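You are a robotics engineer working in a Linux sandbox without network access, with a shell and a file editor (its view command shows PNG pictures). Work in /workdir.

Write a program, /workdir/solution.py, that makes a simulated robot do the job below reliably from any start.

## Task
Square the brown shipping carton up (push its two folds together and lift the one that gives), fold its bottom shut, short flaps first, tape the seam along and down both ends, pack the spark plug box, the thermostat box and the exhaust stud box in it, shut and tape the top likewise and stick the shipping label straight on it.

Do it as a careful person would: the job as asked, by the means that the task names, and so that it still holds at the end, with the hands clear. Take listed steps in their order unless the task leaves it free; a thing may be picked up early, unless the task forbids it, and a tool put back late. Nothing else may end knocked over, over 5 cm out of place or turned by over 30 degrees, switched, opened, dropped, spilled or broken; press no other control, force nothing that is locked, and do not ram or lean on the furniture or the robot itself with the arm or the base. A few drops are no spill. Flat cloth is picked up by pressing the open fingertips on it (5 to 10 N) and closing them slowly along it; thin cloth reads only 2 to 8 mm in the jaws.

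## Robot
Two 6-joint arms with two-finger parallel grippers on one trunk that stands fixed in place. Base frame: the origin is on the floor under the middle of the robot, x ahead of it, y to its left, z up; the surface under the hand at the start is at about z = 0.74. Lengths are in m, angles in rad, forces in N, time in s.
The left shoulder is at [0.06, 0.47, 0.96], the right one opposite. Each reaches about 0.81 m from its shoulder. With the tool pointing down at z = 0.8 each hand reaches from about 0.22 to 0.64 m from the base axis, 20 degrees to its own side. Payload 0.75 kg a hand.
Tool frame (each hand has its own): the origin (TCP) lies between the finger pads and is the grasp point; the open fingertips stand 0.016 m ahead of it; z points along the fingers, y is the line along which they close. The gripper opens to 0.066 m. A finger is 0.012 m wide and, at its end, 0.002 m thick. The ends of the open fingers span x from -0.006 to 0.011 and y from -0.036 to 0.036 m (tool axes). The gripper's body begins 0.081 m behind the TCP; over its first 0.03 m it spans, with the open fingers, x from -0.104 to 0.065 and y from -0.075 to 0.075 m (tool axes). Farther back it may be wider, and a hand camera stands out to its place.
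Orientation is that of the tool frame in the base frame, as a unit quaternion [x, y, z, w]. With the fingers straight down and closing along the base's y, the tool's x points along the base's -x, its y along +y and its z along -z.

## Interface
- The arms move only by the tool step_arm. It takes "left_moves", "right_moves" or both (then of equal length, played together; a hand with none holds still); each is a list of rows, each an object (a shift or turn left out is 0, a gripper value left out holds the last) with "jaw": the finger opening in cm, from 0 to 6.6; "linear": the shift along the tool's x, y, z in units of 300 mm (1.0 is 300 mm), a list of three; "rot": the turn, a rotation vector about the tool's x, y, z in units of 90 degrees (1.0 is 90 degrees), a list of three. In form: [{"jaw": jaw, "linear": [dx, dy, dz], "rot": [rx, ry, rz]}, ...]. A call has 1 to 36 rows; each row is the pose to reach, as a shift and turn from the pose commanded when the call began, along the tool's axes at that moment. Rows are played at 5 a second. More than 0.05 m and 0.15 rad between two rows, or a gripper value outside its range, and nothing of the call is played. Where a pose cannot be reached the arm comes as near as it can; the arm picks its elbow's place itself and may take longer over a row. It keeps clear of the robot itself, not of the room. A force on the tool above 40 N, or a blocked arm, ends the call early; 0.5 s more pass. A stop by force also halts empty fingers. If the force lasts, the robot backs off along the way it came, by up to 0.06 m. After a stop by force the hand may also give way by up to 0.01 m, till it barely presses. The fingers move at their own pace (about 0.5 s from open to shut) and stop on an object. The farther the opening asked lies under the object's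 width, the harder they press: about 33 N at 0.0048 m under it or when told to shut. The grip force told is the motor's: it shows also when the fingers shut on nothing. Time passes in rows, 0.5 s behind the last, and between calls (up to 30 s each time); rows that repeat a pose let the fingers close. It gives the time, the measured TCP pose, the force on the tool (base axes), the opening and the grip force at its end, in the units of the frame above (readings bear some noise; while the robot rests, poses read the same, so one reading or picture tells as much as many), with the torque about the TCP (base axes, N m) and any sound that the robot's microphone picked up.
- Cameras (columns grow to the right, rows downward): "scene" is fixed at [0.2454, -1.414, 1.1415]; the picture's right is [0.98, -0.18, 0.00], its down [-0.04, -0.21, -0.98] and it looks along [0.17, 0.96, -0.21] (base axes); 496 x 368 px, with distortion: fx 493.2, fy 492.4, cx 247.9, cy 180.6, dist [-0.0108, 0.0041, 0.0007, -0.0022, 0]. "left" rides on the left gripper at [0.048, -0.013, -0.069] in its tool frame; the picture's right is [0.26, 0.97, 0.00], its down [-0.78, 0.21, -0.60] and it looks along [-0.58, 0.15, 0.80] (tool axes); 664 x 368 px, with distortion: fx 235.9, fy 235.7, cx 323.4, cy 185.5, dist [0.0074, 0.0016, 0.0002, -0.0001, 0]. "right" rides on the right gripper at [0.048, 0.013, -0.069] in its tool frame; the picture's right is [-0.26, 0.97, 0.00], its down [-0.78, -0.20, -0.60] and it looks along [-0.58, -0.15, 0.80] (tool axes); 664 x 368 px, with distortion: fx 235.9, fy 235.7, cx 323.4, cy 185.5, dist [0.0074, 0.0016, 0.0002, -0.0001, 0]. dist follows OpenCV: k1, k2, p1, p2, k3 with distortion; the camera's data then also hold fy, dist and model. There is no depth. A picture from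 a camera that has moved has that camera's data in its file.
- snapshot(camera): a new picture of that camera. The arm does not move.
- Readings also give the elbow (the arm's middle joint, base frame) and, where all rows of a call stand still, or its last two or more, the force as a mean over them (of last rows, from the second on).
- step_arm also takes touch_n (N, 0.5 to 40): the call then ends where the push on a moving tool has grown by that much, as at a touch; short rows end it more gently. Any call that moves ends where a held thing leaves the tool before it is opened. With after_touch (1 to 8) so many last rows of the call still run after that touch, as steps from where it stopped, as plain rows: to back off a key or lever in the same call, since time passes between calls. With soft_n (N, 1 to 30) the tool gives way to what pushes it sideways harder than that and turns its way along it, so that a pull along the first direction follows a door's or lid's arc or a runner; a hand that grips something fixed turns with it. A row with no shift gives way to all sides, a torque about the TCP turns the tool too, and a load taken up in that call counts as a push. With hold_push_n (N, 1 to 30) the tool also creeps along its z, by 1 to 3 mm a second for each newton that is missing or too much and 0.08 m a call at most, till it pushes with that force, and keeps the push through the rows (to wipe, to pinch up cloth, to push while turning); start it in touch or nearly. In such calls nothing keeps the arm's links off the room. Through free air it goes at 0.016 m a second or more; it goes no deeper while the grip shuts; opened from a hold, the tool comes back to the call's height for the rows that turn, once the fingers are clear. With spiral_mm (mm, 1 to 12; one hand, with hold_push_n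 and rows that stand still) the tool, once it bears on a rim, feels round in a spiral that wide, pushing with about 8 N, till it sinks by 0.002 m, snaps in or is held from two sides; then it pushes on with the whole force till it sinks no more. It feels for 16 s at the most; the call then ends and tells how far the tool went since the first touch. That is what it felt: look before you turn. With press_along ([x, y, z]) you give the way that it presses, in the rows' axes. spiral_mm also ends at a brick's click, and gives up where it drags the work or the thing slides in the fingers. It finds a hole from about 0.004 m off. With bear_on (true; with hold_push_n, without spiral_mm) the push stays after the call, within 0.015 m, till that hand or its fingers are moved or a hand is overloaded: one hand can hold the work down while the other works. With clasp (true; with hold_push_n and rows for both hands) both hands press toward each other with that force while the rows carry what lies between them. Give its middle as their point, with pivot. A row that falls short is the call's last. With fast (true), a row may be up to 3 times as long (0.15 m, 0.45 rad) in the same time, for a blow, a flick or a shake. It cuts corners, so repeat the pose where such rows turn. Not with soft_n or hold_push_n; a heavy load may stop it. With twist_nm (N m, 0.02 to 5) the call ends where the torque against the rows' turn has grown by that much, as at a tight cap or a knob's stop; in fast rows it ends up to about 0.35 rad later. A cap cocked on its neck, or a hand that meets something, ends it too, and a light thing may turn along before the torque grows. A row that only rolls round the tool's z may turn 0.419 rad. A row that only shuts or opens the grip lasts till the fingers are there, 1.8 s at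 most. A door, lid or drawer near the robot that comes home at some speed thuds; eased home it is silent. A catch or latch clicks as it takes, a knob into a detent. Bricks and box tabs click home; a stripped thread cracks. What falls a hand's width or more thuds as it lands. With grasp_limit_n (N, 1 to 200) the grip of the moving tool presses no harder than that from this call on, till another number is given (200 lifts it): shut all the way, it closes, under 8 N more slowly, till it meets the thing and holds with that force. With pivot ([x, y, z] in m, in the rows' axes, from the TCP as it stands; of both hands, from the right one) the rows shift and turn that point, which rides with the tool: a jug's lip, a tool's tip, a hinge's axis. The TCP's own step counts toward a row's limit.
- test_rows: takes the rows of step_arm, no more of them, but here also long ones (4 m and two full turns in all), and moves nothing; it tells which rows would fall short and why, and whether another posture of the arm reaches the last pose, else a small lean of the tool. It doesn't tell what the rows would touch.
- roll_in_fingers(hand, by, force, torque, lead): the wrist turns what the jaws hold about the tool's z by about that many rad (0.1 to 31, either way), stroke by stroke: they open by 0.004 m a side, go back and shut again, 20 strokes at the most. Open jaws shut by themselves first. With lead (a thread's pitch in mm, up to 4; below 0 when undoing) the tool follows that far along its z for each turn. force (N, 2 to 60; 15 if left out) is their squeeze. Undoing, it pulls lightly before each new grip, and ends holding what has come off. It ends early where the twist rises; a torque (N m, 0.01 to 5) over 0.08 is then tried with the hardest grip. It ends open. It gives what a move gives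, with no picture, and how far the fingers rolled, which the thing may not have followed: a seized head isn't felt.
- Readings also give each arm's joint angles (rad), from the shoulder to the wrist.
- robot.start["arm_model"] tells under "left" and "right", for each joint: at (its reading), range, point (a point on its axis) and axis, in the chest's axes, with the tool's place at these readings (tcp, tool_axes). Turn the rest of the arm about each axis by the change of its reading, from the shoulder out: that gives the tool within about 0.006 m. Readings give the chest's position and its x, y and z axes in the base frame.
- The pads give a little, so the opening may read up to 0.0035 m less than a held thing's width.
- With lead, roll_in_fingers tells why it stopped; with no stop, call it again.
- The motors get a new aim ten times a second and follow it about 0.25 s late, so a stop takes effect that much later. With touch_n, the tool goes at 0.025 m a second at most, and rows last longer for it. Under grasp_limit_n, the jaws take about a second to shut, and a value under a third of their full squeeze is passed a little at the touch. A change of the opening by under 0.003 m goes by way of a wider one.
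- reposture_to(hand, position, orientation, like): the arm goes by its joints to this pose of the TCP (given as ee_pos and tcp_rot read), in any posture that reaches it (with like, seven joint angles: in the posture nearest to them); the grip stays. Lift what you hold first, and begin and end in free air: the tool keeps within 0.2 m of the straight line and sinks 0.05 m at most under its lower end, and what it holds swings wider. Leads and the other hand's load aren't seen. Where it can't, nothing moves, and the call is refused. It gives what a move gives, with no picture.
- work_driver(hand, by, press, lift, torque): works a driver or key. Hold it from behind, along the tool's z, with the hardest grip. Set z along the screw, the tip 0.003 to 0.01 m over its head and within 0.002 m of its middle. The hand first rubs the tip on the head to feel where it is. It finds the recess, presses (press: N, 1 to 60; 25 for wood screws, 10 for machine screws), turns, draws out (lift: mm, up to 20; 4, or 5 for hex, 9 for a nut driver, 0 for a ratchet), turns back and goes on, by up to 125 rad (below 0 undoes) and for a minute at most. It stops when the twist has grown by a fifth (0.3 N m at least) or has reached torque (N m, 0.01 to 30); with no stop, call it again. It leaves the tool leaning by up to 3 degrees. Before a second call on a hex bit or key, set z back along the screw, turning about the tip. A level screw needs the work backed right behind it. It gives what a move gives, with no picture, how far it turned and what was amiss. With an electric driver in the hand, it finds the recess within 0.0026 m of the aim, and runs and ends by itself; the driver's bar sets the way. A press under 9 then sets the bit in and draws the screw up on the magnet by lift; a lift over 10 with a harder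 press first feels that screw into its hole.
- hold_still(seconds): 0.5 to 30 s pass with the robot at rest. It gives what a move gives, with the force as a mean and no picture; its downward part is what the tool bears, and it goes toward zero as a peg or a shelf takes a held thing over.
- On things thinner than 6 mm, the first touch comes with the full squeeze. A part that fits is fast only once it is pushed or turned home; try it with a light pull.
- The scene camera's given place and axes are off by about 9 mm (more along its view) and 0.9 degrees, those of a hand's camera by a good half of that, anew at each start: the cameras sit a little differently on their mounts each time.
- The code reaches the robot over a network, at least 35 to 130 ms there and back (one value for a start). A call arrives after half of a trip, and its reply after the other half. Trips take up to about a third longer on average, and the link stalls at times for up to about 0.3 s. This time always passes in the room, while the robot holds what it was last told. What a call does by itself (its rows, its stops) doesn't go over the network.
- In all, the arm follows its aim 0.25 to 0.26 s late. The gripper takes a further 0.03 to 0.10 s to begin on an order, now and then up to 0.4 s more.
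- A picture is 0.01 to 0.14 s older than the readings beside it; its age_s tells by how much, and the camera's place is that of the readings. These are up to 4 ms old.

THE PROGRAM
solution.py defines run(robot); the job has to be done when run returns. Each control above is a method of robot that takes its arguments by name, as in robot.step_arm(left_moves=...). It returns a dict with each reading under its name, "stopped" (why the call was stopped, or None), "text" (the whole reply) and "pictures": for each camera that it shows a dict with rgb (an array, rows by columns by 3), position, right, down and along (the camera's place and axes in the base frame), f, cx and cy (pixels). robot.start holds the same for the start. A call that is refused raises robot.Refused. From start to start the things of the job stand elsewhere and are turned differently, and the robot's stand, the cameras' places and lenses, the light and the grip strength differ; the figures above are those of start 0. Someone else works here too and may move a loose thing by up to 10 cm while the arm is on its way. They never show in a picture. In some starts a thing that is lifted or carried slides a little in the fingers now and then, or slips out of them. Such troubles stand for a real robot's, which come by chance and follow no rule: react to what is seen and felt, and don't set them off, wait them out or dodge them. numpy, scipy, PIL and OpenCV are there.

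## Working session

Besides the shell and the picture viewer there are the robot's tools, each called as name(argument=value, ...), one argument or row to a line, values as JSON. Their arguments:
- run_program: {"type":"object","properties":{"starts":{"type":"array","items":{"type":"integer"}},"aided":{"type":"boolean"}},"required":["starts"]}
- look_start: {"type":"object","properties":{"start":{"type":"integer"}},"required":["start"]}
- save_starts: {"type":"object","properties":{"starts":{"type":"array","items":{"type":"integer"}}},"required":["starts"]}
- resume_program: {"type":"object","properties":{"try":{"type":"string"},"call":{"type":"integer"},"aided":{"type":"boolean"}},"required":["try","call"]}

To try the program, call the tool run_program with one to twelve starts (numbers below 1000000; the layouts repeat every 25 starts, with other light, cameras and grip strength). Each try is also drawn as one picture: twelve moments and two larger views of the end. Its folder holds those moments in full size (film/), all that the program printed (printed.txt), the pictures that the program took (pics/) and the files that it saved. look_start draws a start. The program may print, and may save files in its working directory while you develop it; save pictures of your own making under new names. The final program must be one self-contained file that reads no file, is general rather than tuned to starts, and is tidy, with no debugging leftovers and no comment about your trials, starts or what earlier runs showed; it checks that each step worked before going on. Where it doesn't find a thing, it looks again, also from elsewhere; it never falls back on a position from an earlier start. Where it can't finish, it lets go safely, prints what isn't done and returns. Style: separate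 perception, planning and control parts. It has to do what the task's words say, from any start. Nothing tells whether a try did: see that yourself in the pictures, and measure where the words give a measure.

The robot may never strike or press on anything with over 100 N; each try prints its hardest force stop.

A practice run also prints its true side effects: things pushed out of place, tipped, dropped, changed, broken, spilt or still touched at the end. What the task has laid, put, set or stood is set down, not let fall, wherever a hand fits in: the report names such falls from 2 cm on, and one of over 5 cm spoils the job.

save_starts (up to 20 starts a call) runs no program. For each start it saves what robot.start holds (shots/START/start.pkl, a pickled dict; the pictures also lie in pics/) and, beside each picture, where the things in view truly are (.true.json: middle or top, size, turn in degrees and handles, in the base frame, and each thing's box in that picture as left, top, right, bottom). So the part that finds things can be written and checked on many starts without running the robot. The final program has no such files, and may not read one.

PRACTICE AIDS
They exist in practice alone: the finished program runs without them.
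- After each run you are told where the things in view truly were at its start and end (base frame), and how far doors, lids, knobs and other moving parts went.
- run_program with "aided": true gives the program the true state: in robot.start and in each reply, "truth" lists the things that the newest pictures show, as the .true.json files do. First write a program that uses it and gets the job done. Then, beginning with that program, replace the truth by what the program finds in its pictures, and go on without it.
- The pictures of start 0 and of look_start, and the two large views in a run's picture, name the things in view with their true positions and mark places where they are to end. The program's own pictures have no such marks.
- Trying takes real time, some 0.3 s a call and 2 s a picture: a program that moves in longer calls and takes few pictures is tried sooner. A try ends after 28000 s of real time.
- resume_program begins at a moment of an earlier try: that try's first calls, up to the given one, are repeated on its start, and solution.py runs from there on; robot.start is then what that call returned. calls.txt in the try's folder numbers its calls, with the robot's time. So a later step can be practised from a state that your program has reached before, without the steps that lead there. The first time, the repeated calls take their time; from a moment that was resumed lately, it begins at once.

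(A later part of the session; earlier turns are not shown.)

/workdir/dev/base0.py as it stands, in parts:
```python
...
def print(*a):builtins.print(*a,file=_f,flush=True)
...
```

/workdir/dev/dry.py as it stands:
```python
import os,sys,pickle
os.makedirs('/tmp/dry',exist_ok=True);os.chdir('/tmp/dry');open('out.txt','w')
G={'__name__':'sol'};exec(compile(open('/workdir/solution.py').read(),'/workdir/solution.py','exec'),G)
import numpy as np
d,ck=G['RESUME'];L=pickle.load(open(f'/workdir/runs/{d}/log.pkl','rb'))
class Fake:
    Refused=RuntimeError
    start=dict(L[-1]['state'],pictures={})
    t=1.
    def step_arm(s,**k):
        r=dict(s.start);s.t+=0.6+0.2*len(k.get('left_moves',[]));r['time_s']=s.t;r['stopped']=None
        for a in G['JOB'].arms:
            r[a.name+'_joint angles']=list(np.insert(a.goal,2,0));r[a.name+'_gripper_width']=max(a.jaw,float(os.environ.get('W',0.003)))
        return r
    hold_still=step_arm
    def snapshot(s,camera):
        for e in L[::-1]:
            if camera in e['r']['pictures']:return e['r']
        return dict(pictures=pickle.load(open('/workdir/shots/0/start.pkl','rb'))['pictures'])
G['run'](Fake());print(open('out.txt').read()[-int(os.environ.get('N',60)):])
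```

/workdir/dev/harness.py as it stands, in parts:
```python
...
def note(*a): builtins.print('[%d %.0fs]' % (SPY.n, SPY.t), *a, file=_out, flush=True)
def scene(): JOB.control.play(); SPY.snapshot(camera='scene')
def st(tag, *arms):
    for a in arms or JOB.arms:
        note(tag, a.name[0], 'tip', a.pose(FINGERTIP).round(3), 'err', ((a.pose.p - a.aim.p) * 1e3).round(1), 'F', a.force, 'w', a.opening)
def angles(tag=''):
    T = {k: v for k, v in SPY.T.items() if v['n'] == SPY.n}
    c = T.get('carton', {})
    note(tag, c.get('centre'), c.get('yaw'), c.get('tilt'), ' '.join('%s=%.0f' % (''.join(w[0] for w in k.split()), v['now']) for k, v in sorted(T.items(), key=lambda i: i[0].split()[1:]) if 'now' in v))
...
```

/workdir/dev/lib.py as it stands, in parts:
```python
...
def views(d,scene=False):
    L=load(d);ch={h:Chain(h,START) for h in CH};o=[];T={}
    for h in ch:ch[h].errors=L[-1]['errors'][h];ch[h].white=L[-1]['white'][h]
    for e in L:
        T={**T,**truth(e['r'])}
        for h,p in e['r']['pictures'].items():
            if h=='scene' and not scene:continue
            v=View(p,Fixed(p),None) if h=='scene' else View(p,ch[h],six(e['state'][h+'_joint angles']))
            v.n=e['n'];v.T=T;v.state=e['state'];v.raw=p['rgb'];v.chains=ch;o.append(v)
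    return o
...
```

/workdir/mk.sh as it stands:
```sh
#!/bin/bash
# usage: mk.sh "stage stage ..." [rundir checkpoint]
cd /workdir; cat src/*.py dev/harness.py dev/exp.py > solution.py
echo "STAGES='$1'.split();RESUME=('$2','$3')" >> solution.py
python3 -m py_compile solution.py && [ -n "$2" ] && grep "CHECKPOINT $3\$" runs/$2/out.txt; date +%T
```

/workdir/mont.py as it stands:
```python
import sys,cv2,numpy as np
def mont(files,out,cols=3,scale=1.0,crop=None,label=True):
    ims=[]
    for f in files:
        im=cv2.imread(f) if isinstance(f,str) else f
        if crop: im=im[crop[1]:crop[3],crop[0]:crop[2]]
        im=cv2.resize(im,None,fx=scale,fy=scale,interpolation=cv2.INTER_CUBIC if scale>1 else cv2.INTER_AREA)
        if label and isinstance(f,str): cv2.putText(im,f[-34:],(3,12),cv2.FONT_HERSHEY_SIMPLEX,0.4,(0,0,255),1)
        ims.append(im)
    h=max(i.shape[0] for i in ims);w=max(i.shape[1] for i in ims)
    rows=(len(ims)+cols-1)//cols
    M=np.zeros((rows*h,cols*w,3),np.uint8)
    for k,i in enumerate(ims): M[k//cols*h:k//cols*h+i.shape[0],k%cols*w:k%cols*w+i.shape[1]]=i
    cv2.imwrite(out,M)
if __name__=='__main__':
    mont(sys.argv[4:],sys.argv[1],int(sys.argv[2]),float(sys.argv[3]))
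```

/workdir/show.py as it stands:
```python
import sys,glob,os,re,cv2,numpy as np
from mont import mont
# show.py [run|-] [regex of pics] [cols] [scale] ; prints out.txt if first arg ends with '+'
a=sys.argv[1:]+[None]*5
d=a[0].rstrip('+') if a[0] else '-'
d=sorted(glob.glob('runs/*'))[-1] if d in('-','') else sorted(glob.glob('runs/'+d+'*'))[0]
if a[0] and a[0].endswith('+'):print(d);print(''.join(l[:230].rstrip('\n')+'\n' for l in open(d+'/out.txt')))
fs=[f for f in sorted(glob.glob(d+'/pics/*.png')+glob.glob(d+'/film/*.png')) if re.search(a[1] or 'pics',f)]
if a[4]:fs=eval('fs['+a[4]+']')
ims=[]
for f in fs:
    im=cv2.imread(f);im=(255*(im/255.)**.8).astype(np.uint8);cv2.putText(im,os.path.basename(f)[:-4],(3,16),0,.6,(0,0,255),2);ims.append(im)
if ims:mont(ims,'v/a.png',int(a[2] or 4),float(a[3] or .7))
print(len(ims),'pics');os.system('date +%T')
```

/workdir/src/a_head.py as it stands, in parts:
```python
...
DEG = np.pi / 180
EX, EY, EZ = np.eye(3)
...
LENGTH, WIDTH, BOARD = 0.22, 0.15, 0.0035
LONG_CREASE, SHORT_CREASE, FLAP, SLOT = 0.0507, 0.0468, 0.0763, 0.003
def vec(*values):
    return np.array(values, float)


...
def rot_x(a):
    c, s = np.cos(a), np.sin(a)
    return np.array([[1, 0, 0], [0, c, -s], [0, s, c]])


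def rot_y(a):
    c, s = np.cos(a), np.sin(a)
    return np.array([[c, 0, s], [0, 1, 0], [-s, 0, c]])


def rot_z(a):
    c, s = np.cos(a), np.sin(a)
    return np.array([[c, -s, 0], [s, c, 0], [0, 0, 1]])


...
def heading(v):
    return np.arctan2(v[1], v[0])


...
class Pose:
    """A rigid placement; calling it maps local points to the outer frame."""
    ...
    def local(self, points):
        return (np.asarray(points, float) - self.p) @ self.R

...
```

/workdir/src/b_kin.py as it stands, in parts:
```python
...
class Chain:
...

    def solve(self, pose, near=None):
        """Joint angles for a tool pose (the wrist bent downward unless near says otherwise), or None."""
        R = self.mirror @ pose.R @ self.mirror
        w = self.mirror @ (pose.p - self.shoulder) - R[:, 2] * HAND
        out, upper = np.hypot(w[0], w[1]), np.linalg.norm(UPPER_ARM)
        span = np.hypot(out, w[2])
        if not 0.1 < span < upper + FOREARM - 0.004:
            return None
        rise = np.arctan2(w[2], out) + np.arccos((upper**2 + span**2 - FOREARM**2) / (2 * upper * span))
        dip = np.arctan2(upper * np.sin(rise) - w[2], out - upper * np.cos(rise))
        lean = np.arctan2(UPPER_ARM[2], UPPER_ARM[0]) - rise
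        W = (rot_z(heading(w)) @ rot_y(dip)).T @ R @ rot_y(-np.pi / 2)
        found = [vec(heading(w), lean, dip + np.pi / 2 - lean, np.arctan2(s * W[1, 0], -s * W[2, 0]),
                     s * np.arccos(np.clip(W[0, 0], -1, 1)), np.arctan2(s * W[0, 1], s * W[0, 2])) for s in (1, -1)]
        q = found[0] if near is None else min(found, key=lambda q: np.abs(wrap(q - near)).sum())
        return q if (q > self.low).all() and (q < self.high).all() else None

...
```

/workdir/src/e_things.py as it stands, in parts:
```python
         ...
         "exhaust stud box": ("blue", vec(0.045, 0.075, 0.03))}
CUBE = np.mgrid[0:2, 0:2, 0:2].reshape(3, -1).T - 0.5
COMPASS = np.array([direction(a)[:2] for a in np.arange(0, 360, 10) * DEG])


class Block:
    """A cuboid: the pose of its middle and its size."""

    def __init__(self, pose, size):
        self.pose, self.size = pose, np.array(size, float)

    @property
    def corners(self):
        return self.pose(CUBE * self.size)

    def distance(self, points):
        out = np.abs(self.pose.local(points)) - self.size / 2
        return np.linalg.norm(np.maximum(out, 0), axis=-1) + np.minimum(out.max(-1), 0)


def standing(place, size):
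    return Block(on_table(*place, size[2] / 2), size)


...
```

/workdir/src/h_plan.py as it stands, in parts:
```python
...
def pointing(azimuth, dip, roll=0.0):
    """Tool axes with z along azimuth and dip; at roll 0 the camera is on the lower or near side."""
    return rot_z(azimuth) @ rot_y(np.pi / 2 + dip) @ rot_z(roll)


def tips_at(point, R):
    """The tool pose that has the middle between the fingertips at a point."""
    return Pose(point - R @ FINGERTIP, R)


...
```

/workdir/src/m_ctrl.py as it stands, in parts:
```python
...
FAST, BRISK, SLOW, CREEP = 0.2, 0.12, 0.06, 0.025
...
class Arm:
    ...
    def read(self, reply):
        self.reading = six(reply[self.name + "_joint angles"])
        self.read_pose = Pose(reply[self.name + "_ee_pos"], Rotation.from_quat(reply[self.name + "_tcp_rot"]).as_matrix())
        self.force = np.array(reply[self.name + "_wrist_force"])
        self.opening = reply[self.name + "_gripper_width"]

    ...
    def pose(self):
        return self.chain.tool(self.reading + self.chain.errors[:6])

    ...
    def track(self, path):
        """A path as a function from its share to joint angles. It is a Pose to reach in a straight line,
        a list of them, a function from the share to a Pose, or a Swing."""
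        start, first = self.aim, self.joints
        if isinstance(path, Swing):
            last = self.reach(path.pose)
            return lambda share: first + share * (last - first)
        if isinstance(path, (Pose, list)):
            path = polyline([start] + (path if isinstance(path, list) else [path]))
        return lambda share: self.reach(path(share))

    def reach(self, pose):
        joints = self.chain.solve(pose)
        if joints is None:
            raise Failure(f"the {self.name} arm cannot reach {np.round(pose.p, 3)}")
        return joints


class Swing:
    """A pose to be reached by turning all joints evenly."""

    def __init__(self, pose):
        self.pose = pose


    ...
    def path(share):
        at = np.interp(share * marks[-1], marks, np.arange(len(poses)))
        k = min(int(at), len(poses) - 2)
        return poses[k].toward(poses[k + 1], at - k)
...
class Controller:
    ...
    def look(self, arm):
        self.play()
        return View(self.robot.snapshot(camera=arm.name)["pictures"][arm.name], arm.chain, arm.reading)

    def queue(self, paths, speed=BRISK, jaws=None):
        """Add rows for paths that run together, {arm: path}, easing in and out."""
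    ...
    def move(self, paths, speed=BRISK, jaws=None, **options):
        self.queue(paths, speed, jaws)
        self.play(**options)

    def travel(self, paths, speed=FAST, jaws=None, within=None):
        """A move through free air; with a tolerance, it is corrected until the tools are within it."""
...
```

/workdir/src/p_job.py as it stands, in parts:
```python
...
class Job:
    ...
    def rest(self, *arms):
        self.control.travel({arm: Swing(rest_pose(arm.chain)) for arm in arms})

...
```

View /workdir/v/a.png

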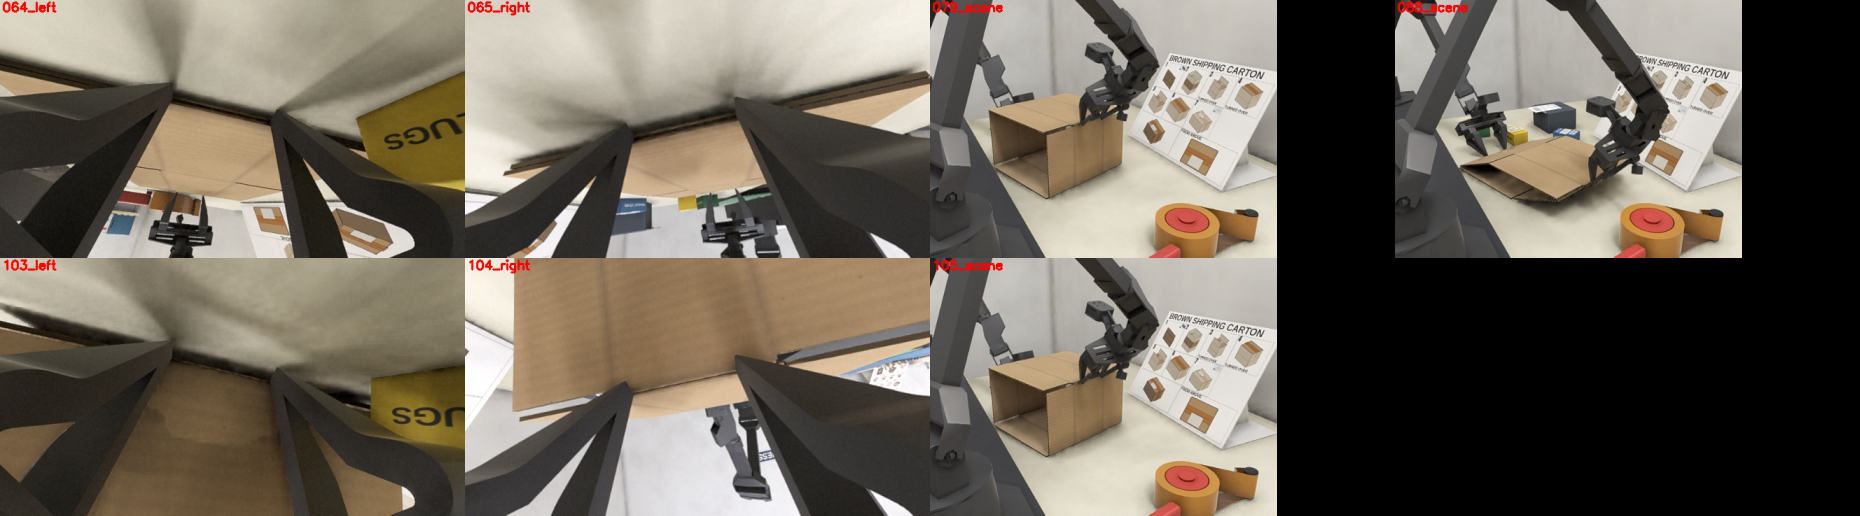

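```bash
cd /workdir && cat > src/a_shape.py <<'EOF'

CUBE = np.mgrid[0:2, 0:2, 0:2].reshape(3, -1).T - 0.5


class Block:
    """A cuboid: the pose of its middle and its size."""

    def __init__(self, pose, size):
        self.pose, self.size = pose, np.array(size, float)

    @property
    def corners(self):
        return self.pose(CUBE * self.size)

    def distance(self, points):
        out = np.abs(self.pose.local(points)) - self.size / 2
        return np.linalg.norm(np.maximum(out, 0), axis=-1) + np.minimum(out.max(-1), 0)


class Carton:
    """The carton about its middle: x along its length, z along the tube. Its walls 0 to 3 face -y, +x, +y and -x;
    skew is the angle between the first two, and flaps holds the folding angles at the +z end and at the -z end."""

    def __init__(self, pose, skew=np.pi / 2, flaps=np.zeros((2, 4))):
        self.pose, self.skew, self.flaps = pose, skew, np.array(flaps, float)

    def wall(self, k):
        """The middle of a wall's inner face: x along it, y inward, z along the tube."""
        across = vec(np.cos(self.skew), np.sin(self.skew), 0)
        middle = (-across * WIDTH, EX * LENGTH, across * WIDTH, -EX * LENGTH)[k] / 2
        return self.pose @ Pose(middle, rot_z(k // 2 * np.pi + k % 2 * self.skew))

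    def flap(self, k, end=0, angle=None):
        """The middle of a flap's crease: x along it, y out of the flap's inner face, z toward its edge."""
        angle = self.flaps[end, k] if angle is None else angle
        crease = Pose(EZ * (SHORT_CREASE if k % 2 else LONG_CREASE), rot_x(-angle))
        return self.wall(k) @ Pose(R=rot_y(np.pi * end)) @ crease

    def panels(self):
        """The four walls, then the flaps of both ends, as Blocks."""
        spans, heights = (LENGTH, WIDTH) * 2, (2 * LONG_CREASE, 2 * SHORT_CREASE) * 2
        walls = [Block(self.wall(k) @ Pose(-EY * BOARD / 2), (spans[k], BOARD, heights[k])) for k in range(4)]
        return walls + [Block(self.flap(k, end) @ Pose((0, -BOARD / 2, FLAP / 2)), (spans[k] - 2 * SLOT, BOARD, FLAP))
                        for end in (0, 1) for k in range(4)]
EOF
python3 - <<'EOF'
import re
s=open('src/e_things.py').read()
s=s.replace("CUBE = np.mgrid[0:2, 0:2, 0:2].reshape(3, -1).T - 0.5\n","")
s=s[:s.index('class Block:')]+s[s.index('def standing'):]
open('src/e_things.py','w').write(s)
EOF
cat > dev/truth.py <<'EOF'
WN=['front','right','back','left']
def true_carton(T=None):
    T=T or SPY.T
    n=max(v.get('n',0) for k,v in T.items() if 'now' in v)
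    w=max((T[k] for k in('right wall','left wall','back wall') if k in T),key=lambda v:v.get('n',0))
    sk=(180-w['now'] if 'back' in w['name'] else w['now'])*DEG
    fl=[[T.get(f'{s} {e} flap',{'now':0})['now']*DEG for s in WN] for e in('bottom','top')]
    K=Carton(Pose(),sk,fl);names=['carton','right wall','back wall','left wall']+[f'{s} {e} flap' for e in('bottom','top') for s in WN]
    A,B=[],[]
    for i,(nm,b) in enumerate(zip(names,K.panels())):
        if nm in T and T[nm].get('n',0)==n:
            A.append(b.pose.p);B.append(T[nm]['centre'])
            if i>3:A.append(K.flap(i%4,i//4-1).p);B.append(T[nm]['pivot'])
            elif i:A.append(K.wall(i)((-(WIDTH if i%2 else LENGTH)/2,0,0)));B.append(T[nm]['pivot'])
    A,B=np.array(A),np.array(B);U,_,V=np.linalg.svd((B-B.mean(0)).T@(A-A.mean(0)));R=U@np.diag([1,1,np.linalg.det(U@V)])@V
    K.pose=Pose(B.mean(0)-R@A.mean(0),R);K.err=np.abs(K.pose(A)-B).max();return K
EOF
sed -i 's#dev/harness.py dev/exp.py#dev/harness.py dev/truth.py dev/exp.py#' mk.sh
echo "exec(open('/workdir/dev/truth.py').read())" >> dev/lib.py
sed -i "s/T={\*\*T,\*\*truth(e\['r'\])}/T={**T,**{k:dict(x,n=e['n']) for k,x in truth(e['r']).items()}}/" dev/lib.py
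cat >> dev/exp.py <<'EOF'
def hold(J):
    c=J.control;L,R=J.arms;C=J.C;az=C.yaw;K=true_carton();note(K.err,K.pose.p)
    RL=pointing(az,60*DEG)
    c.queue({L:L.aim+C.R@vec(-.03,0,.03)});c.queue({L:tips_at(K.pose((-.14,.10,0)),RL)},FAST)
    c.travel({L:tips_at(K.pose((-.085,.095,0)),RL)},BRISK)
    c.move({L:tips_at(K.pose((-.085,.0755,0)),RL)},CREEP);st('press');angles()
    c.move({R:R.aim+C.R@vec(.05,0,.02)});st('free');angles()
def flap1(J):
    c=J.control;L,R=J.arms;C=J.C;az=C.yaw;K=true_carton()
    def at(a,off=0):
        F=K.flap(1,0,a*DEG)
        return tips_at(F((-.01,-BOARD-.002-off,np.interp(a,[0,120],[.055,.04]))),pointing(az+np.pi-np.interp(a,[0,30,120],[0,0,65])*DEG,np.interp(a,[0,90],[25,15])*DEG))
    c.travel({R:Swing(at(0,.04))},jaws={R:0});c.move({R:at(0)},SLOW)
    now=0
    for top in (45,90,120):
        c.move({R:lambda s:at(now+(top-now)*s)},SLOW);angles('at %d'%top);st('',R)
        if top==120:scene()
        c.move({R:lambda s:at(top*(1-s))},BRISK);angles('released')
    SPY.hold_still(seconds=5);scene();angles()
    c.move({R:lambda s:at(105*s)},SLOW);angles('at 105')
    c.move({L:L.aim+.03*EZ},CREEP);angles('left off')
    c.move({R:R.aim+K.pose.R@vec(.03,0,.04)},CREEP);angles('right off')
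    c.move({R:R.aim+K.pose.R@vec(.08,0,.02)});angles('right off');SPY.hold_still(seconds=5);scene();c.look(R);angles()
EOF
./mk.sh "sq4 hold flap1" 010_start14 sq4; N=2000 python3 dev/dry.py | grep -v taken | cut -c1-150 | tail -25
```

```text
[85 151s] CHECKPOINT sq4
22:05:08
[88 9s] free r tip [ 0.418 -0.217  0.903] err [0. 0. 0.] F [-3.9 -9.1  4.7] w 0.06
[88 9s]  None None None 
[88 9s] cpu 0.0
[88 9s] CHECKPOINT hold
[91 15s] at 45 None None None 
[91 15s]  r tip [ 0.309 -0.166  0.809] err [0. 0. 0.] F [-3.9 -9.1  4.7] w 0.003
[92 17s] released None None None 
[92 17s] Traceback (most recent call last):
  File "/workdir/solution.py", line 968, in run
    (getattr(JOB, name) if hasattr(JOB, name) else lambda: globals()[name](JOB))()
  File "/workdir/solution.py", line 968, in <lambda>
    (getattr(JOB, name) if hasattr(JOB, name) else lambda: globals()[name](JOB))()
  File "/workdir/solution.py", line 1048, in flap1
    c.move({R:lambda s:at(now+(top-now)*s)},SLOW);angles('at %d'%top);st('',R)
  File "/workdir/solution.py", line 854, in move
    self.queue(paths, speed, jaws)
  File "/workdir/solution.py", line 811, in queue
    joints = np.array([track(share) for share in shares])
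  File "/workdir/solution.py", line 758, in <lambda>
    return lambda share: self.reach(path(share))
  File "/workdir/solution.py", line 763, in reach
    raise Failure(f"the {self.name} arm cannot reach {np.round(pose.p, 3)}")
sol.Failure: the right arm cannot reach [ 0.313 -0.174  0.817]
```

```bash
cd /workdir && python3 - <<'EOF'
s=open('src/b_kin.py').read()
s=s.replace('''    def solve(self, pose, near=None):
        """Joint angles for a tool pose (the wrist bent downward unless near says otherwise), or None."""''','''    def solve(self, pose, bend=1):
        """Joint angles for a tool pose with the wrist bent this way (1 or -1), or None."""''')
a=s.index("        found = [vec(heading(w)");b=s.index("        return q if (q > self.low)")
s=s[:a]+'''        q = vec(heading(w), lean, dip + np.pi / 2 - lean, np.arctan2(bend * W[1, 0], -bend * W[2, 0]),
                bend * np.arccos(np.clip(W[0, 0], -1, 1)), np.arctan2(bend * W[0, 1], bend * W[0, 2]))
'''+s[b:]
open('src/b_kin.py','w').write(s)
s=open('src/m_ctrl.py').read()
s=s.replace("last = self.reach(path.pose)","last = self.reach(path.pose, path.bend)").replace("return lambda share: self.reach(path(share))","return lambda share: self.reach(path(share), np.sign(first[4]))")
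s=s.replace('''    def reach(self, pose):
        joints = self.chain.solve(pose)''','''    def reach(self, pose, bend):
        joints = self.chain.solve(pose, bend)''').replace('''    def __init__(self, pose):
        self.pose = pose
''','''    def __init__(self, pose, bend=1):
        self.pose, self.bend = pose, bend
''')
open('src/m_ctrl.py','w').write(s)
EOF
sed -i 's/Swing(at(0,.04))/Swing(at(0,.04),-1)/' dev/exp.py
cat >> dev/dry.py <<'EOF'
if os.environ.get('Q'):
    for e in G['SPY'].log:
        if e['kind']=='step_arm':print(e['n'],*[np.degrees(q).round().astype(int) for q in e['aim'].values()])
EOF
./mk.sh "sq4 hold flap1" 010_start14 sq4; Q=1 N=200 python3 dev/dry.py | grep -v taken | cut -c1-150 | tail -25
```

```text
[85 151s] CHECKPOINT sq4
22:05:26
ck hold 88
ck flap1 107
e 
[106 55s]  [0.365, -0.064, 0.745] -72.0 2 lbf=0 fbf=1 rbf=-0 ltf=0 ftf=0 btf=0 rtf=-0 lw=92 bw=88 rw=92
[106 55s] cpu 0.2
[107 56s] CHECKPOINT flap1

86 [ 55  20  93  13  39 -24] [  22   24  102   52   64 -114]
87 [ 55  21  95  14  36 -26] [  22   24  102   52   64 -114]
88 [ 55  21  95  14  36 -26] [  15   22  101   49   70 -116]
89 [ 55  21  95  14  36 -26] [   7   32  126 -109  -71   22]
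90 [ 55  21  95  14  36 -26] [  15   32  127 -103  -68   22]
91 [ 55  21  95  14  36 -26] [ 21  34 131 -83 -67  16]
92 [ 55  21  95  14  36 -26] [  15   32  127 -103  -68   22]
93 [ 55  21  95  14  36 -26] [ 36  36 142 -29 -74   1]
94 [ 55  21  95  14  36 -26] [  15   32  127 -103  -68   22]
95 [ 55  21  95  14  36 -26] [ 51  36 142   8 -73   0]
97 [ 55  21  95  14  36 -26] [  15   32  127 -103  -68   22]
100 [ 55  21  95  14  36 -26] [ 44  36 143 -10 -74   0]
101 [ 55  19  92  12  41 -24] [ 44  36 143 -10 -74   0]
102 [ 55  19  92  12  41 -24] [ 41  37 152 -13 -84  -2]
103 [ 55  19  92  12  41 -24] [ 14  40 157 -38 -89 -11]
```

```bash
cd /workdir && sed -i 's/vec(.08,0,.02)})/vec(.09,.03,.0)})/' dev/exp.py && sed -i 's/c.travel({R:Swing(at(0,.04),-1)},jaws={R:0})/c.queue({R:R.aim+.05*EZ},FAST);c.queue({R:Swing(at(0,.04)+.06*EZ,-1)},FAST);c.travel({R:at(0,.04)},jaws={R:0})/' dev/exp.py && ./mk.sh "sq4 hold flap1" 010_start14 sq4; N=200 python3 dev/dry.py | tail -2
```

```text
[85 151s] CHECKPOINT sq4
22:05:37
[107 58s] CHECKPOINT flap1
```

resume_program(
  try="010_start14",
  call=85,
  aided=true,
)

```text
start 14: the program ran to its end; ended at 218 s after 22 calls; force stops 0; side effects: pc carton right bottom is still touched; picture: runs/011_start14/film.png
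truly, at the start (base frame, m): brown shipping carton middle [0.38, -0.102, 0.742], turned -72.0 degrees; spark plug box middle [0.412, 0.134, 0.76], turned -172.0 degrees; brown shipping carton inside top [0.338, -0.117, 0.818], turned -72.0 degrees; thermostat box middle [0.337, 0.244, 0.76], turned -13.0 degrees; exhaust stud box middle [0.561, 0.061, 0.755], turned 36.0 degrees; shipping label middle [0.55, 0.197, 0.815], turned -88.0 degrees; brown shipping carton left wall middle [0.369, -0.069, 0.748], turned to 2.0 degrees (shut 90.0, open 0.0); brown shipping carton left bottom flap middle [0.288, -0.096, 0.748], turned to 0.0 degrees (shut 90.0, open 0.0); brown shipping carton front bottom flap middle [0.296, -0.131, 0.742], turned to 0.0 degrees (shut 90.0, open 0.0); brown shipping carton left top flap middle [0.449, -0.042, 0.748], turned to 0.0 degrees (shut 90.0, open 0.0); brown shipping carton front top flap middle [0.464, -0.074, 0.742], turned to 0.0 degrees (shut 90.0, open 0.0); brown shipping carton back wall middle [0.427, -0.245, 0.751], turned to 178.0 degrees (shut 90.0, open 0.0); brown shipping carton back bottom flap middle [0.343, -0.273, 0.751], turned to 0.0 degrees (shut 90.0, open 0.0); brown shipping carton back top flap middle [0.512, -0.216, 0.751], turned to 0.0 degrees (shut 90.0, open 0.0); brown shipping carton right wall middle [0.439, -0.278, 0.744], turned to 2.0 degrees (shut 90.0, open 0.0); brown shipping carton right bottom flap middle [0.358, -0.305, 0.744], turned to -0.0 degrees (shut 90.0, open 0.0)
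truly, at the end (base frame, m): brown shipping carton middle [0.322, -0.011, 0.742], turned -98.0 degrees; spark plug box middle [0.413, 0.139, 0.76], turned -173.0 degrees; thermostat box middle [0.337, 0.244, 0.76], turned -13.0 degrees; exhaust stud box middle [0.561, 0.061, 0.755], turned 36.0 degrees; brown shipping carton left wall middle [0.33, 0.05, 0.801], turned to 48.7 degrees (shut 90.0, open 0.0); brown shipping carton back wall middle [0.308, -0.109, 0.858], turned to 131.3 degrees (shut 90.0, open 0.0); brown shipping carton left top flap middle [0.414, 0.038, 0.801], turned to 0.7 degrees (shut 90.0, open 0.0); brown shipping carton right top flap middle [0.384, -0.182, 0.799], turned to -0.0 degrees (shut 90.0, open 0.0); brown shipping carton right wall middle [0.3, -0.171, 0.799], turned to 48.7 degrees (shut 90.0, open 0.0); brown shipping carton back top flap middle [0.396, -0.121, 0.858], turned to 0.0 degrees (shut 90.0, open 0.0); brown shipping carton back bottom flap middle [0.22, -0.097, 0.858], turned to 0.0 degrees (shut 90.0, open 0.0); brown shipping carton right bottom flap middle [0.216, -0.159, 0.799], turned to -0.1 degrees (shut 90.0, open 0.0); red tape gun middle [0.404, -0.486, 0.769], turned 10.0 degrees; brown shipping carton front top flap middle [0.41, -0.023, 0.742], turned to 0.1 degrees (shut 90.0, open 0.0); brown shipping carton front bottom flap middle [0.234, 0.001, 0.742], turned to 0.7 degrees (shut 90.0, open 0.0); label feeder middle [0.583, 0.198, 0.777], turned -88.0 degrees
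truly, parts that move: brown shipping carton left wall turns from 90 (shut) to 0 (open) degrees: 2 at the start, 2 to 91.6 on the way, 48.7 at the end; brown shipping carton left bottom flap turns from 90 (shut) to 0 (open) degrees: 0 at the start, 0 to 0 on the way, 0 at the end; brown shipping carton front bottom flap turns from 90 (shut) to 0 (open) degrees: 0 at the start, 0 to 0.8 on the way, 0.7 at the end; brown shipping carton left top flap turns from 90 (shut) to 0 (open) degrees: 0 at the start, 0 to 0.7 on the way, 0.7 at the end; brown shipping carton front top flap turns from 90 (shut) to 0 (open) degrees: 0 at the start, 0 to 0.1 on the way, 0.1 at the end; brown shipping carton back wall turns from 90 (shut) to 0 (open) degrees: 178 at the start, 88.4 to 178 on the way, 131.3 at the end; brown shipping carton back bottom flap turns from 90 (shut) to 0 (open) degrees: 0 at the start, 0 to 0 on the way, 0 at the end; brown shipping carton back top flap turns from 90 (shut) to 0 (open) degrees: 0 at the start, 0 to 0 on the way, 0 at the end
ck hold 88
ck flap1 107
```

```bash
cd /workdir && python3 show.py -+ pics 3 1 | sed 's/array//g'
```

```text
22:10:50
runs/011_start14
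[85 151s] 0.0022456272758047957 [ 0.3655 -0.0645  0.8218]
[87 157s] press l tip [0.341 0.013 0.901] err [ 1.2 -1.2  1.5] F [ 3.2 -2.   7.9] w 0.0601
[87 157s] press r tip [ 0.407 -0.171  0.894] err [ 3.9 -1.  11.4] F [-2.7 -3.4  2.4] w 0.0601
[87 157s]  [0.365, -0.064, 0.742] -72.0 0 lbf=0 fbf=1 bbf=0 rbf=-0 ltf=0 btf=0 rtf=-0 lw=91 bw=89 rw=91
[88 159s] free l tip [0.34  0.013 0.9  ] err [ 0.8 -0.9 -0.1] F [ 1.5 -1.6  5.5] w 0.0601
[88 159s] free r tip [ 0.418 -0.219  0.903] err [-0.4 -1.9  0.7] F [-2.5  1.1 -9. ] w 0.0601
[88 159s]  [0.356, -0.047, 0.742] -75.0 0 lbf=0 fbf=1 bbf=0 rbf=-0 ltf=1 btf=0 rtf=-0 lw=42 bw=138 rw=42
[88 159s] cpu 0.1
[88 159s] CHECKPOINT hold
[91 171s] at 45 [0.341, -0.028, 0.747] -86.0 3 lbf=0 fbf=1 bbf=0 rbf=0 ltf=1 btf=0 rtf=-0 lw=46 bw=134 rw=46
[91 171s]  r tip [ 0.308 -0.202  0.809] err [-1.4  0.7 -0.5] F [  9.3   0.8 -13. ] w 0.0
[92 172s] released [0.339, -0.027, 0.742] -88.0 0 lbf=0 fbf=1 bbf=0 rbf=0 ltf=1 btf=0 rtf=-0 lw=42 bw=138 rw=42
[93 178s] at 90 [0.322, -0.015, 0.752] -98.0 5 lbf=0 bbf=0 rbf=0 ltf=1 ftf=0 btf=0 rtf=-0 lw=48 bw=132 rw=48
[93 178s]  r tip [ 0.338 -0.182  0.82 ] err [-1.4  3.5  0.9] F [7.5 1.3 6.1] w 0.0
[94 181s] released [0.322, -0.015, 0.742] -98.0 0 lbf=0 bbf=0 rbf=0 ltf=1 ftf=0 btf=0 rtf=-0 lw=47 bw=133 rw=47
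[95 188s] at 120 [0.325, -0.016, 0.746] -96.0 2 lbf=0 bbf=0 rbf=0 ltf=1 ftf=0 btf=0 rtf=-0 lw=58 bw=122 rw=58
[95 188s]  r tip [ 0.36  -0.181  0.817] err [-0.   3.4  1.9] F [-4.7 -5.3 10.2] w 0.0
[97 192s] released [0.321, -0.012, 0.742] -98.0 0 lbf=0 bbf=0 rbf=-0 ltf=1 ftf=0 btf=0 rtf=-0 lw=50 bw=130 rw=50
[99 198s]  [0.321, -0.012, 0.742] -98.0 0 lbf=0 bbf=0 rbf=-0 ltf=1 ftf=0 btf=0 rtf=-0 lw=50 bw=130 rw=50
[100 204s] at 105 [0.322, -0.012, 0.75] -98.0 4 lbf=0 bbf=0 rbf=-0 ltf=1 ftf=0 btf=0 rtf=-0 lw=50 bw=130 rw=50
[101 206s] left off [0.321, -0.012, 0.749] -98.0 4 lbf=0 bbf=0 rbf=-0 ltf=1 ftf=0 btf=0 rtf=-0 lw=50 bw=130 rw=50
[102 210s] right off [0.322, -0.011, 0.742] -98.0 0 lbf=0 bbf=0 rbf=-0 ltf=1 ftf=0 btf=0 rtf=-0 lw=49 bw=131 rw=49
[103 211s] right off [0.322, -0.011, 0.742] -98.0 0 lbf=0 bbf=0 rbf=-0 ltf=1 ftf=0 btf=0 rtf=-0 lw=49 bw=131 rw=49
[106 217s]  [0.322, -0.011, 0.742] -98.0 0 fbf=1 bbf=0 rbf=-0 ltf=1 ftf=0 btf=0 rtf=-0 lw=49 bw=131 rw=49
[106 217s] cpu 0.3
[107 218s] CHECKPOINT flap1

4 pics
```

View /workdir/v/a.png

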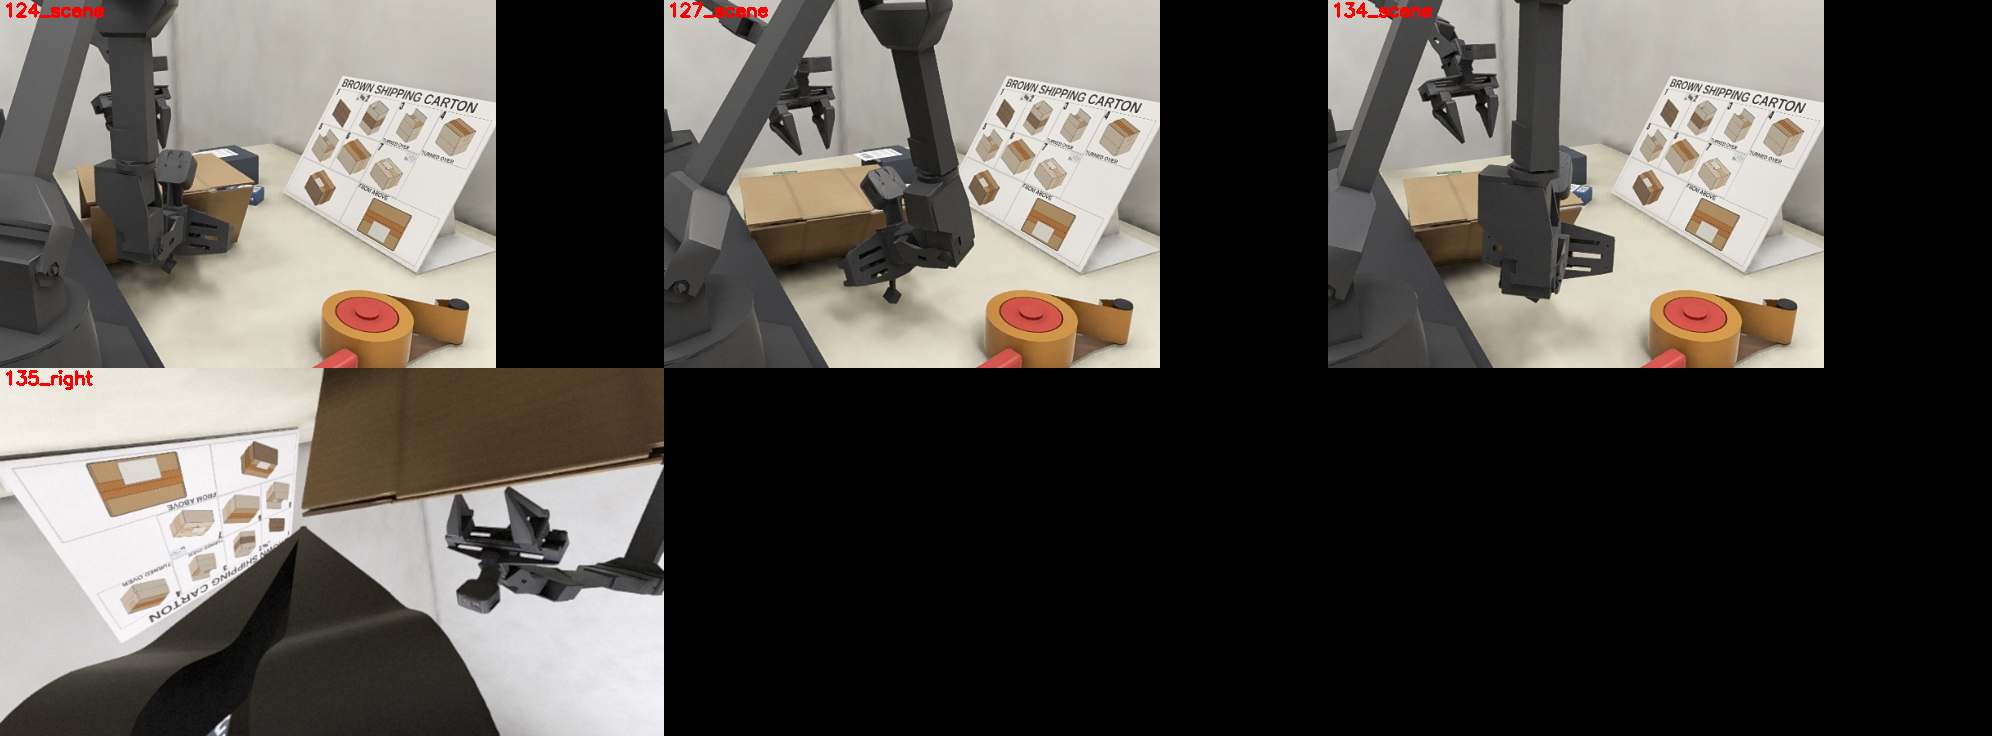

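```bash
cd /workdir && python3 - <<'EOF'
s=open('dev/exp.py').read()
s=s[:s.index('def hold(J)')]+'''def flap2(J):
    c=J.control;L,R=J.arms;C=J.C;az=C.yaw;K=true_carton()
    def at(a,off=0):
        F=K.flap(3,1,a*DEG)
        return tips_at(F((0,-BOARD-.002-off,np.interp(a,[0,120],[.055,.04])))-.004*EZ,pointing(az-np.interp(a,[0,30,120],[0,0,65])*DEG,25*DEG))
    c.queue({L:L.aim+C.R@vec(-.02,0,.02)});c.queue({L:L.aim+.07*EZ})
    c.travel({L:at(0,.02)},jaws={L:0});c.move({L:at(0)},SLOW);angles()
    for top in (30,60,90,120):
        c.move({L:lambda s:at(top*s)},BRISK);angles('at %d'%top);st('',L)
        if top==120:c.look(L)
        c.move({L:lambda s:at(top*(1-s))},BRISK);angles('released')
    SPY.hold_still(seconds=10);c.look(L);angles()
    c.move({L:lambda s:at(105*s)},BRISK);angles('at 105');SPY.hold_still(seconds=10)
    c.move({R:R.aim+C.R@vec(0.003,0,.011)},CREEP);angles('right light')
    c.move({R:R.aim+C.R@vec(0.05,0,0)},CREEP);angles('right off');scene()
    c.move({L:lambda s:at(105*(1-s))},SLOW);angles('released');SPY.hold_still(seconds=5);scene();c.look(L);angles()
def over1(J):
    c=J.control;L,R=J.arms;C=J.C;az=C.yaw;Kc=vec(-.001,0,.016)
    c.queue({L:L.aim+C.R@vec(.13,0,0.001),R:R.aim+C.R@vec(.13,0,.006)},SLOW)
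    c.move({R:R.aim-.004*EZ},SLOW);angles('shifted');st('')
    c.queue({L:L.aim+C.R@vec(-.03,0,.02)});c.queue({L:L.aim+.2*EZ},FAST);J.rest(L);angles()
    for top in (120,145,170):
        K=true_carton();piv=K.wall(1)((-WIDTH/2,0,0));p0=R.aim;a0=K.skew
        d=lambda a:WIDTH*C.R@vec(np.cos(a),0,np.sin(a))
        arc=lambda a:p0+(d(a)-d(a0))
        c.move({R:lambda s:arc(a0+s*(top*DEG-a0))},SLOW);angles('at %d'%top);st('',R);scene()
        c.move({R:lambda s:arc((top-s*50)*DEG)+.012*s*EZ},SLOW);angles('back')
        c.move({R:R.aim+.04*EZ},SLOW);angles('free')
        K=true_carton();g=tips_at(K.wall(2)((-LENGTH/2+.01,-BOARD,0)),pointing(az+np.pi,70*DEG))
        if top<170:c.queue({R:g+.02*EZ});c.move({R:g-.004*EZ},CREEP);angles('on');R.aim_where_it_is if 0 else 0
    SPY.hold_still(seconds=20);scene();angles()
'''
open('dev/exp.py','w').write(s)
EOF
./mk.sh "sq4 over1" 010_start14 sq4; N=200 python3 dev/dry.py | tail -2;./mk.sh "sq4 flap2" 010_start14 sq4; Q=1 N=200 python3 dev/dry.py | tail -19
```

```text
[85 151s] CHECKPOINT sq4
22:11:22
[88 151s] !! text taken

[85 151s] CHECKPOINT sq4
22:11:23
[107 44s] !! text taken
[107 44s]  [0.365, -0.064, 0.745] -72.0 2 lbf=0 fbf=1 rbf=-0 ltf=0 ftf=0 btf=0 rtf=-0 lw=92 bw=88 rw=92
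[107 44s] cpu 0.2
[108 45s] CHECKPOINT flap2

86 [  32   33  119  126   45 -155] [  22   24  102   52   64 -114]
87 [  34   34  116  127   43 -154] [  22   24  102   52   64 -114]
88 [  38   36  111  129   40 -152] [  22   24  102   52   64 -114]
89 [  34   34  116  127   43 -154] [  22   24  102   52   64 -114]
90 [  34   42   97   95   51 -134] [  22   24  102   52   64 -114]
91 [  34   34  116  127   43 -154] [  22   24  102   52   64 -114]
92 [  34   50   79   75   68 -124] [  22   24  102   52   64 -114]
93 [  34   34  116  127   43 -154] [  22   24  102   52   64 -114]
94 [  35   61   57   63   88 -120] [  22   24  102   52   64 -114]
96 [  34   34  116  127   43 -154] [  22   24  102   52   64 -114]
99 [  34   55   69   68   78 -122] [  22   24  102   52   64 -114]
101 [  34   55   69   68   78 -122] [  22   23  101   51   65 -113]
102 [  34   55   69   68   78 -122] [  15   23  101   49   69 -117]
104 [  34   34  116  127   43 -154] [  15   23  101   49   69 -117]
```

resume_program(
  try="010_start14",
  call=85,
  aided=true,
)

```text
start 14: the program ran to its end; ended at 220 s after 23 calls; force stops 0; side effects: pc carton back is still touched; picture: runs/012_start14/film.png
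truly, at the start (base frame, m): brown shipping carton middle [0.38, -0.102, 0.742], turned -72.0 degrees; spark plug box middle [0.412, 0.134, 0.76], turned -172.0 degrees; brown shipping carton inside top [0.338, -0.117, 0.818], turned -72.0 degrees; thermostat box middle [0.337, 0.244, 0.76], turned -13.0 degrees; exhaust stud box middle [0.561, 0.061, 0.755], turned 36.0 degrees; shipping label middle [0.55, 0.197, 0.815], turned -88.0 degrees; brown shipping carton left wall middle [0.369, -0.069, 0.748], turned to 2.0 degrees (shut 90.0, open 0.0); brown shipping carton left bottom flap middle [0.288, -0.096, 0.748], turned to 0.0 degrees (shut 90.0, open 0.0); brown shipping carton front bottom flap middle [0.296, -0.131, 0.742], turned to 0.0 degrees (shut 90.0, open 0.0); brown shipping carton left top flap middle [0.449, -0.042, 0.748], turned to 0.0 degrees (shut 90.0, open 0.0); brown shipping carton front top flap middle [0.464, -0.074, 0.742], turned to 0.0 degrees (shut 90.0, open 0.0); brown shipping carton back wall middle [0.427, -0.245, 0.751], turned to 178.0 degrees (shut 90.0, open 0.0); brown shipping carton back bottom flap middle [0.343, -0.273, 0.751], turned to 0.0 degrees (shut 90.0, open 0.0); brown shipping carton back top flap middle [0.512, -0.216, 0.751], turned to 0.0 degrees (shut 90.0, open 0.0); brown shipping carton right wall middle [0.439, -0.278, 0.744], turned to 2.0 degrees (shut 90.0, open 0.0); brown shipping carton right bottom flap middle [0.358, -0.305, 0.744], turned to -0.0 degrees (shut 90.0, open 0.0)
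truly, at the end (base frame, m): brown shipping carton middle [0.364, -0.138, 0.743], turned -76.0 degrees; spark plug box middle [0.412, 0.134, 0.76], turned -172.0 degrees; exhaust stud box middle [0.561, 0.061, 0.755], turned 36.0 degrees; brown shipping carton right wall middle [0.392, -0.248, 0.819], turned to 89.0 degrees (shut 90.0, open 0.0); brown shipping carton left top flap middle [0.422, -0.016, 0.818], turned to 8.4 degrees (shut 90.0, open 0.0); brown shipping carton back wall middle [0.367, -0.14, 0.896], turned to 91.0 degrees (shut 90.0, open 0.0); brown shipping carton right top flap middle [0.474, -0.228, 0.818], turned to -0.0 degrees (shut 90.0, open 0.0); brown shipping carton back top flap middle [0.453, -0.119, 0.894], turned to 0.3 degrees (shut 90.0, open 0.0); brown shipping carton left wall middle [0.339, -0.031, 0.82], turned to 89.0 degrees (shut 90.0, open 0.0); brown shipping carton right bottom flap middle [0.309, -0.268, 0.821], turned to -0.0 degrees (shut 90.0, open 0.0); brown shipping carton back bottom flap middle [0.281, -0.161, 0.898], turned to 0.0 degrees (shut 90.0, open 0.0); brown shipping carton front top flap middle [0.45, -0.118, 0.742], turned to 1.3 degrees (shut 90.0, open 0.0); brown shipping carton left bottom flap middle [0.256, -0.051, 0.821], turned to 0.0 degrees (shut 90.0, open 0.0); label feeder middle [0.583, 0.198, 0.777], turned -88.0 degrees; brown shipping carton front bottom flap middle [0.277, -0.159, 0.745], turned to 1.2 degrees (shut 90.0, open 0.0); red tape gun middle [0.404, -0.486, 0.769], turned 10.0 degrees
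truly, parts that move: brown shipping carton left wall turns from 90 (shut) to 0 (open) degrees: 2 at the start, 2 to 110.4 on the way, 89 at the end; brown shipping carton left bottom flap turns from 90 (shut) to 0 (open) degrees: 0 at the start, 0 to 0 on the way, 0 at the end; brown shipping carton front bottom flap turns from 90 (shut) to 0 (open) degrees: 0 at the start, 0 to 1.3 on the way, 1.2 at the end; brown shipping carton left top flap turns from 90 (shut) to 0 (open) degrees: 0 at the start, 0 to 24.2 on the way, 8.4 at the end; brown shipping carton front top flap turns from 90 (shut) to 0 (open) degrees: 0 at the start, 0 to 1.3 on the way, 1.3 at the end; brown shipping carton back wall turns from 90 (shut) to 0 (open) degrees: 178 at the start, 69.6 to 178 on the way, 91 at the end; brown shipping carton back bottom flap turns from 90 (shut) to 0 (open) degrees: 0 at the start, 0 to 0 on the way, 0 at the end; brown shipping carton back top flap turns from 90 (shut) to 0 (open) degrees: 0 at the start, -3.3 to 0.3 on the way, 0.3 at the end
ck flap2 108
```

```bash
cd /workdir && python3 show.py -+ pics 3 .8 | sed 's/array//g'; cp v/a.png v/b.png; ./mk.sh "sq4 over1" 010_start14 sq4
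```

```text
22:13:55
runs/012_start14
[87 156s]  [0.366, -0.064, 0.742] -72.0 0 lbf=0 fbf=1 bbf=0 rbf=-0 ltf=1 ftf=0 btf=0 rtf=-0 lw=91 bw=89 rw=91
[88 158s] at 30 [0.368, -0.063, 0.742] -73.0 0 lbf=0 fbf=1 bbf=0 rbf=-0 ltf=24 ftf=0 btf=0 rtf=-0 lw=91 bw=89 rw=91
[88 158s]  l tip [0.431 0.057 0.818] err [ 4.4  7.5 -2.5] F [-9.5 14.   7.9] w 0.0
[89 159s] released [0.367, -0.063, 0.742] -73.0 0 lbf=0 fbf=1 bbf=0 rbf=-0 ltf=8 ftf=0 btf=0 rtf=-0 lw=91 bw=89 rw=91
[90 161s] at 60 [0.372, -0.126, 0.742] -73.0 0 lbf=0 fbf=1 bbf=0 rbf=-0 ltf=15 ftf=0 btf=-3 rtf=-0 lw=110 bw=70 rw=110
[90 161s]  l tip [0.411 0.028 0.816] err [-3.6  1.  -5. ] F [-12.7  10.2   5.4] w 0.0
[91 164s] released [0.373, -0.125, 0.742] -74.0 0 lbf=0 fbf=1 bbf=0 rbf=-0 ltf=8 ftf=0 btf=-1 rtf=-0 lw=110 bw=70 rw=110
[92 167s] at 90 [0.367, -0.135, 0.742] -80.0 0 lbf=0 fbf=1 bbf=0 rbf=-0 ltf=9 ftf=0 btf=-1 rtf=-0 lw=110 bw=70 rw=110
[92 167s]  l tip [0.392 0.016 0.818] err [-2.7  1.2 -3.4] F [-14.5  10.7   4.3] w 0.0
[93 170s] released [0.368, -0.135, 0.742] -80.0 0 lbf=0 fbf=1 bbf=0 rbf=-0 ltf=9 ftf=0 btf=-1 rtf=-0 lw=110 bw=70 rw=110
[94 174s] at 120 [0.364, -0.138, 0.742] -77.0 0 lbf=0 fbf=1 bbf=0 rbf=-0 ltf=10 ftf=0 btf=-1 rtf=-0 lw=110 bw=70 rw=110
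[94 174s]  l tip [0.376 0.018 0.818] err [ 2.9  3.8 -3. ] F [-19.2  16.4   5.8] w 0.0
[96 178s] released [0.364, -0.138, 0.742] -77.0 0 lbf=0 fbf=1 bbf=0 rbf=-0 ltf=8 ftf=0 btf=-1 rtf=-0 lw=110 bw=70 rw=110
[98 189s]  [0.364, -0.138, 0.742] -77.0 0 lbf=0 fbf=1 bbf=0 rbf=-0 ltf=8 ftf=0 btf=-1 rtf=-0 lw=110 bw=70 rw=110
[99 193s] at 105 [0.363, -0.138, 0.742] -76.0 0 lbf=0 fbf=1 bbf=0 rbf=-0 ltf=8 ftf=0 btf=-1 rtf=-0 lw=110 bw=70 rw=110
[101 204s] right light [0.362, -0.139, 0.742] -77.0 0 lbf=0 fbf=1 bbf=0 rbf=-0 ltf=8 ftf=0 btf=-1 rtf=-0 lw=107 bw=73 rw=107
[102 208s] right off [0.362, -0.139, 0.743] -77.0 1 lbf=0 fbf=1 bbf=0 rbf=-0 ltf=8 ftf=1 btf=0 rtf=-0 lw=89 bw=91 rw=89
[104 214s] released [0.363, -0.139, 0.743] -77.0 1 lbf=0 fbf=1 bbf=0 rbf=-0 ltf=8 ftf=1 btf=0 rtf=-0 lw=89 bw=91 rw=89
[107 219s]  [0.364, -0.139, 0.743] -76.0 1 lbf=0 fbf=1 bbf=0 rbf=-0 ltf=8 ftf=1 btf=0 rtf=-0 lw=89 bw=91 rw=89
[107 219s] cpu 0.3
[108 220s] CHECKPOINT flap2

5 pics
[85 151s] CHECKPOINT sq4
22:13:55
```

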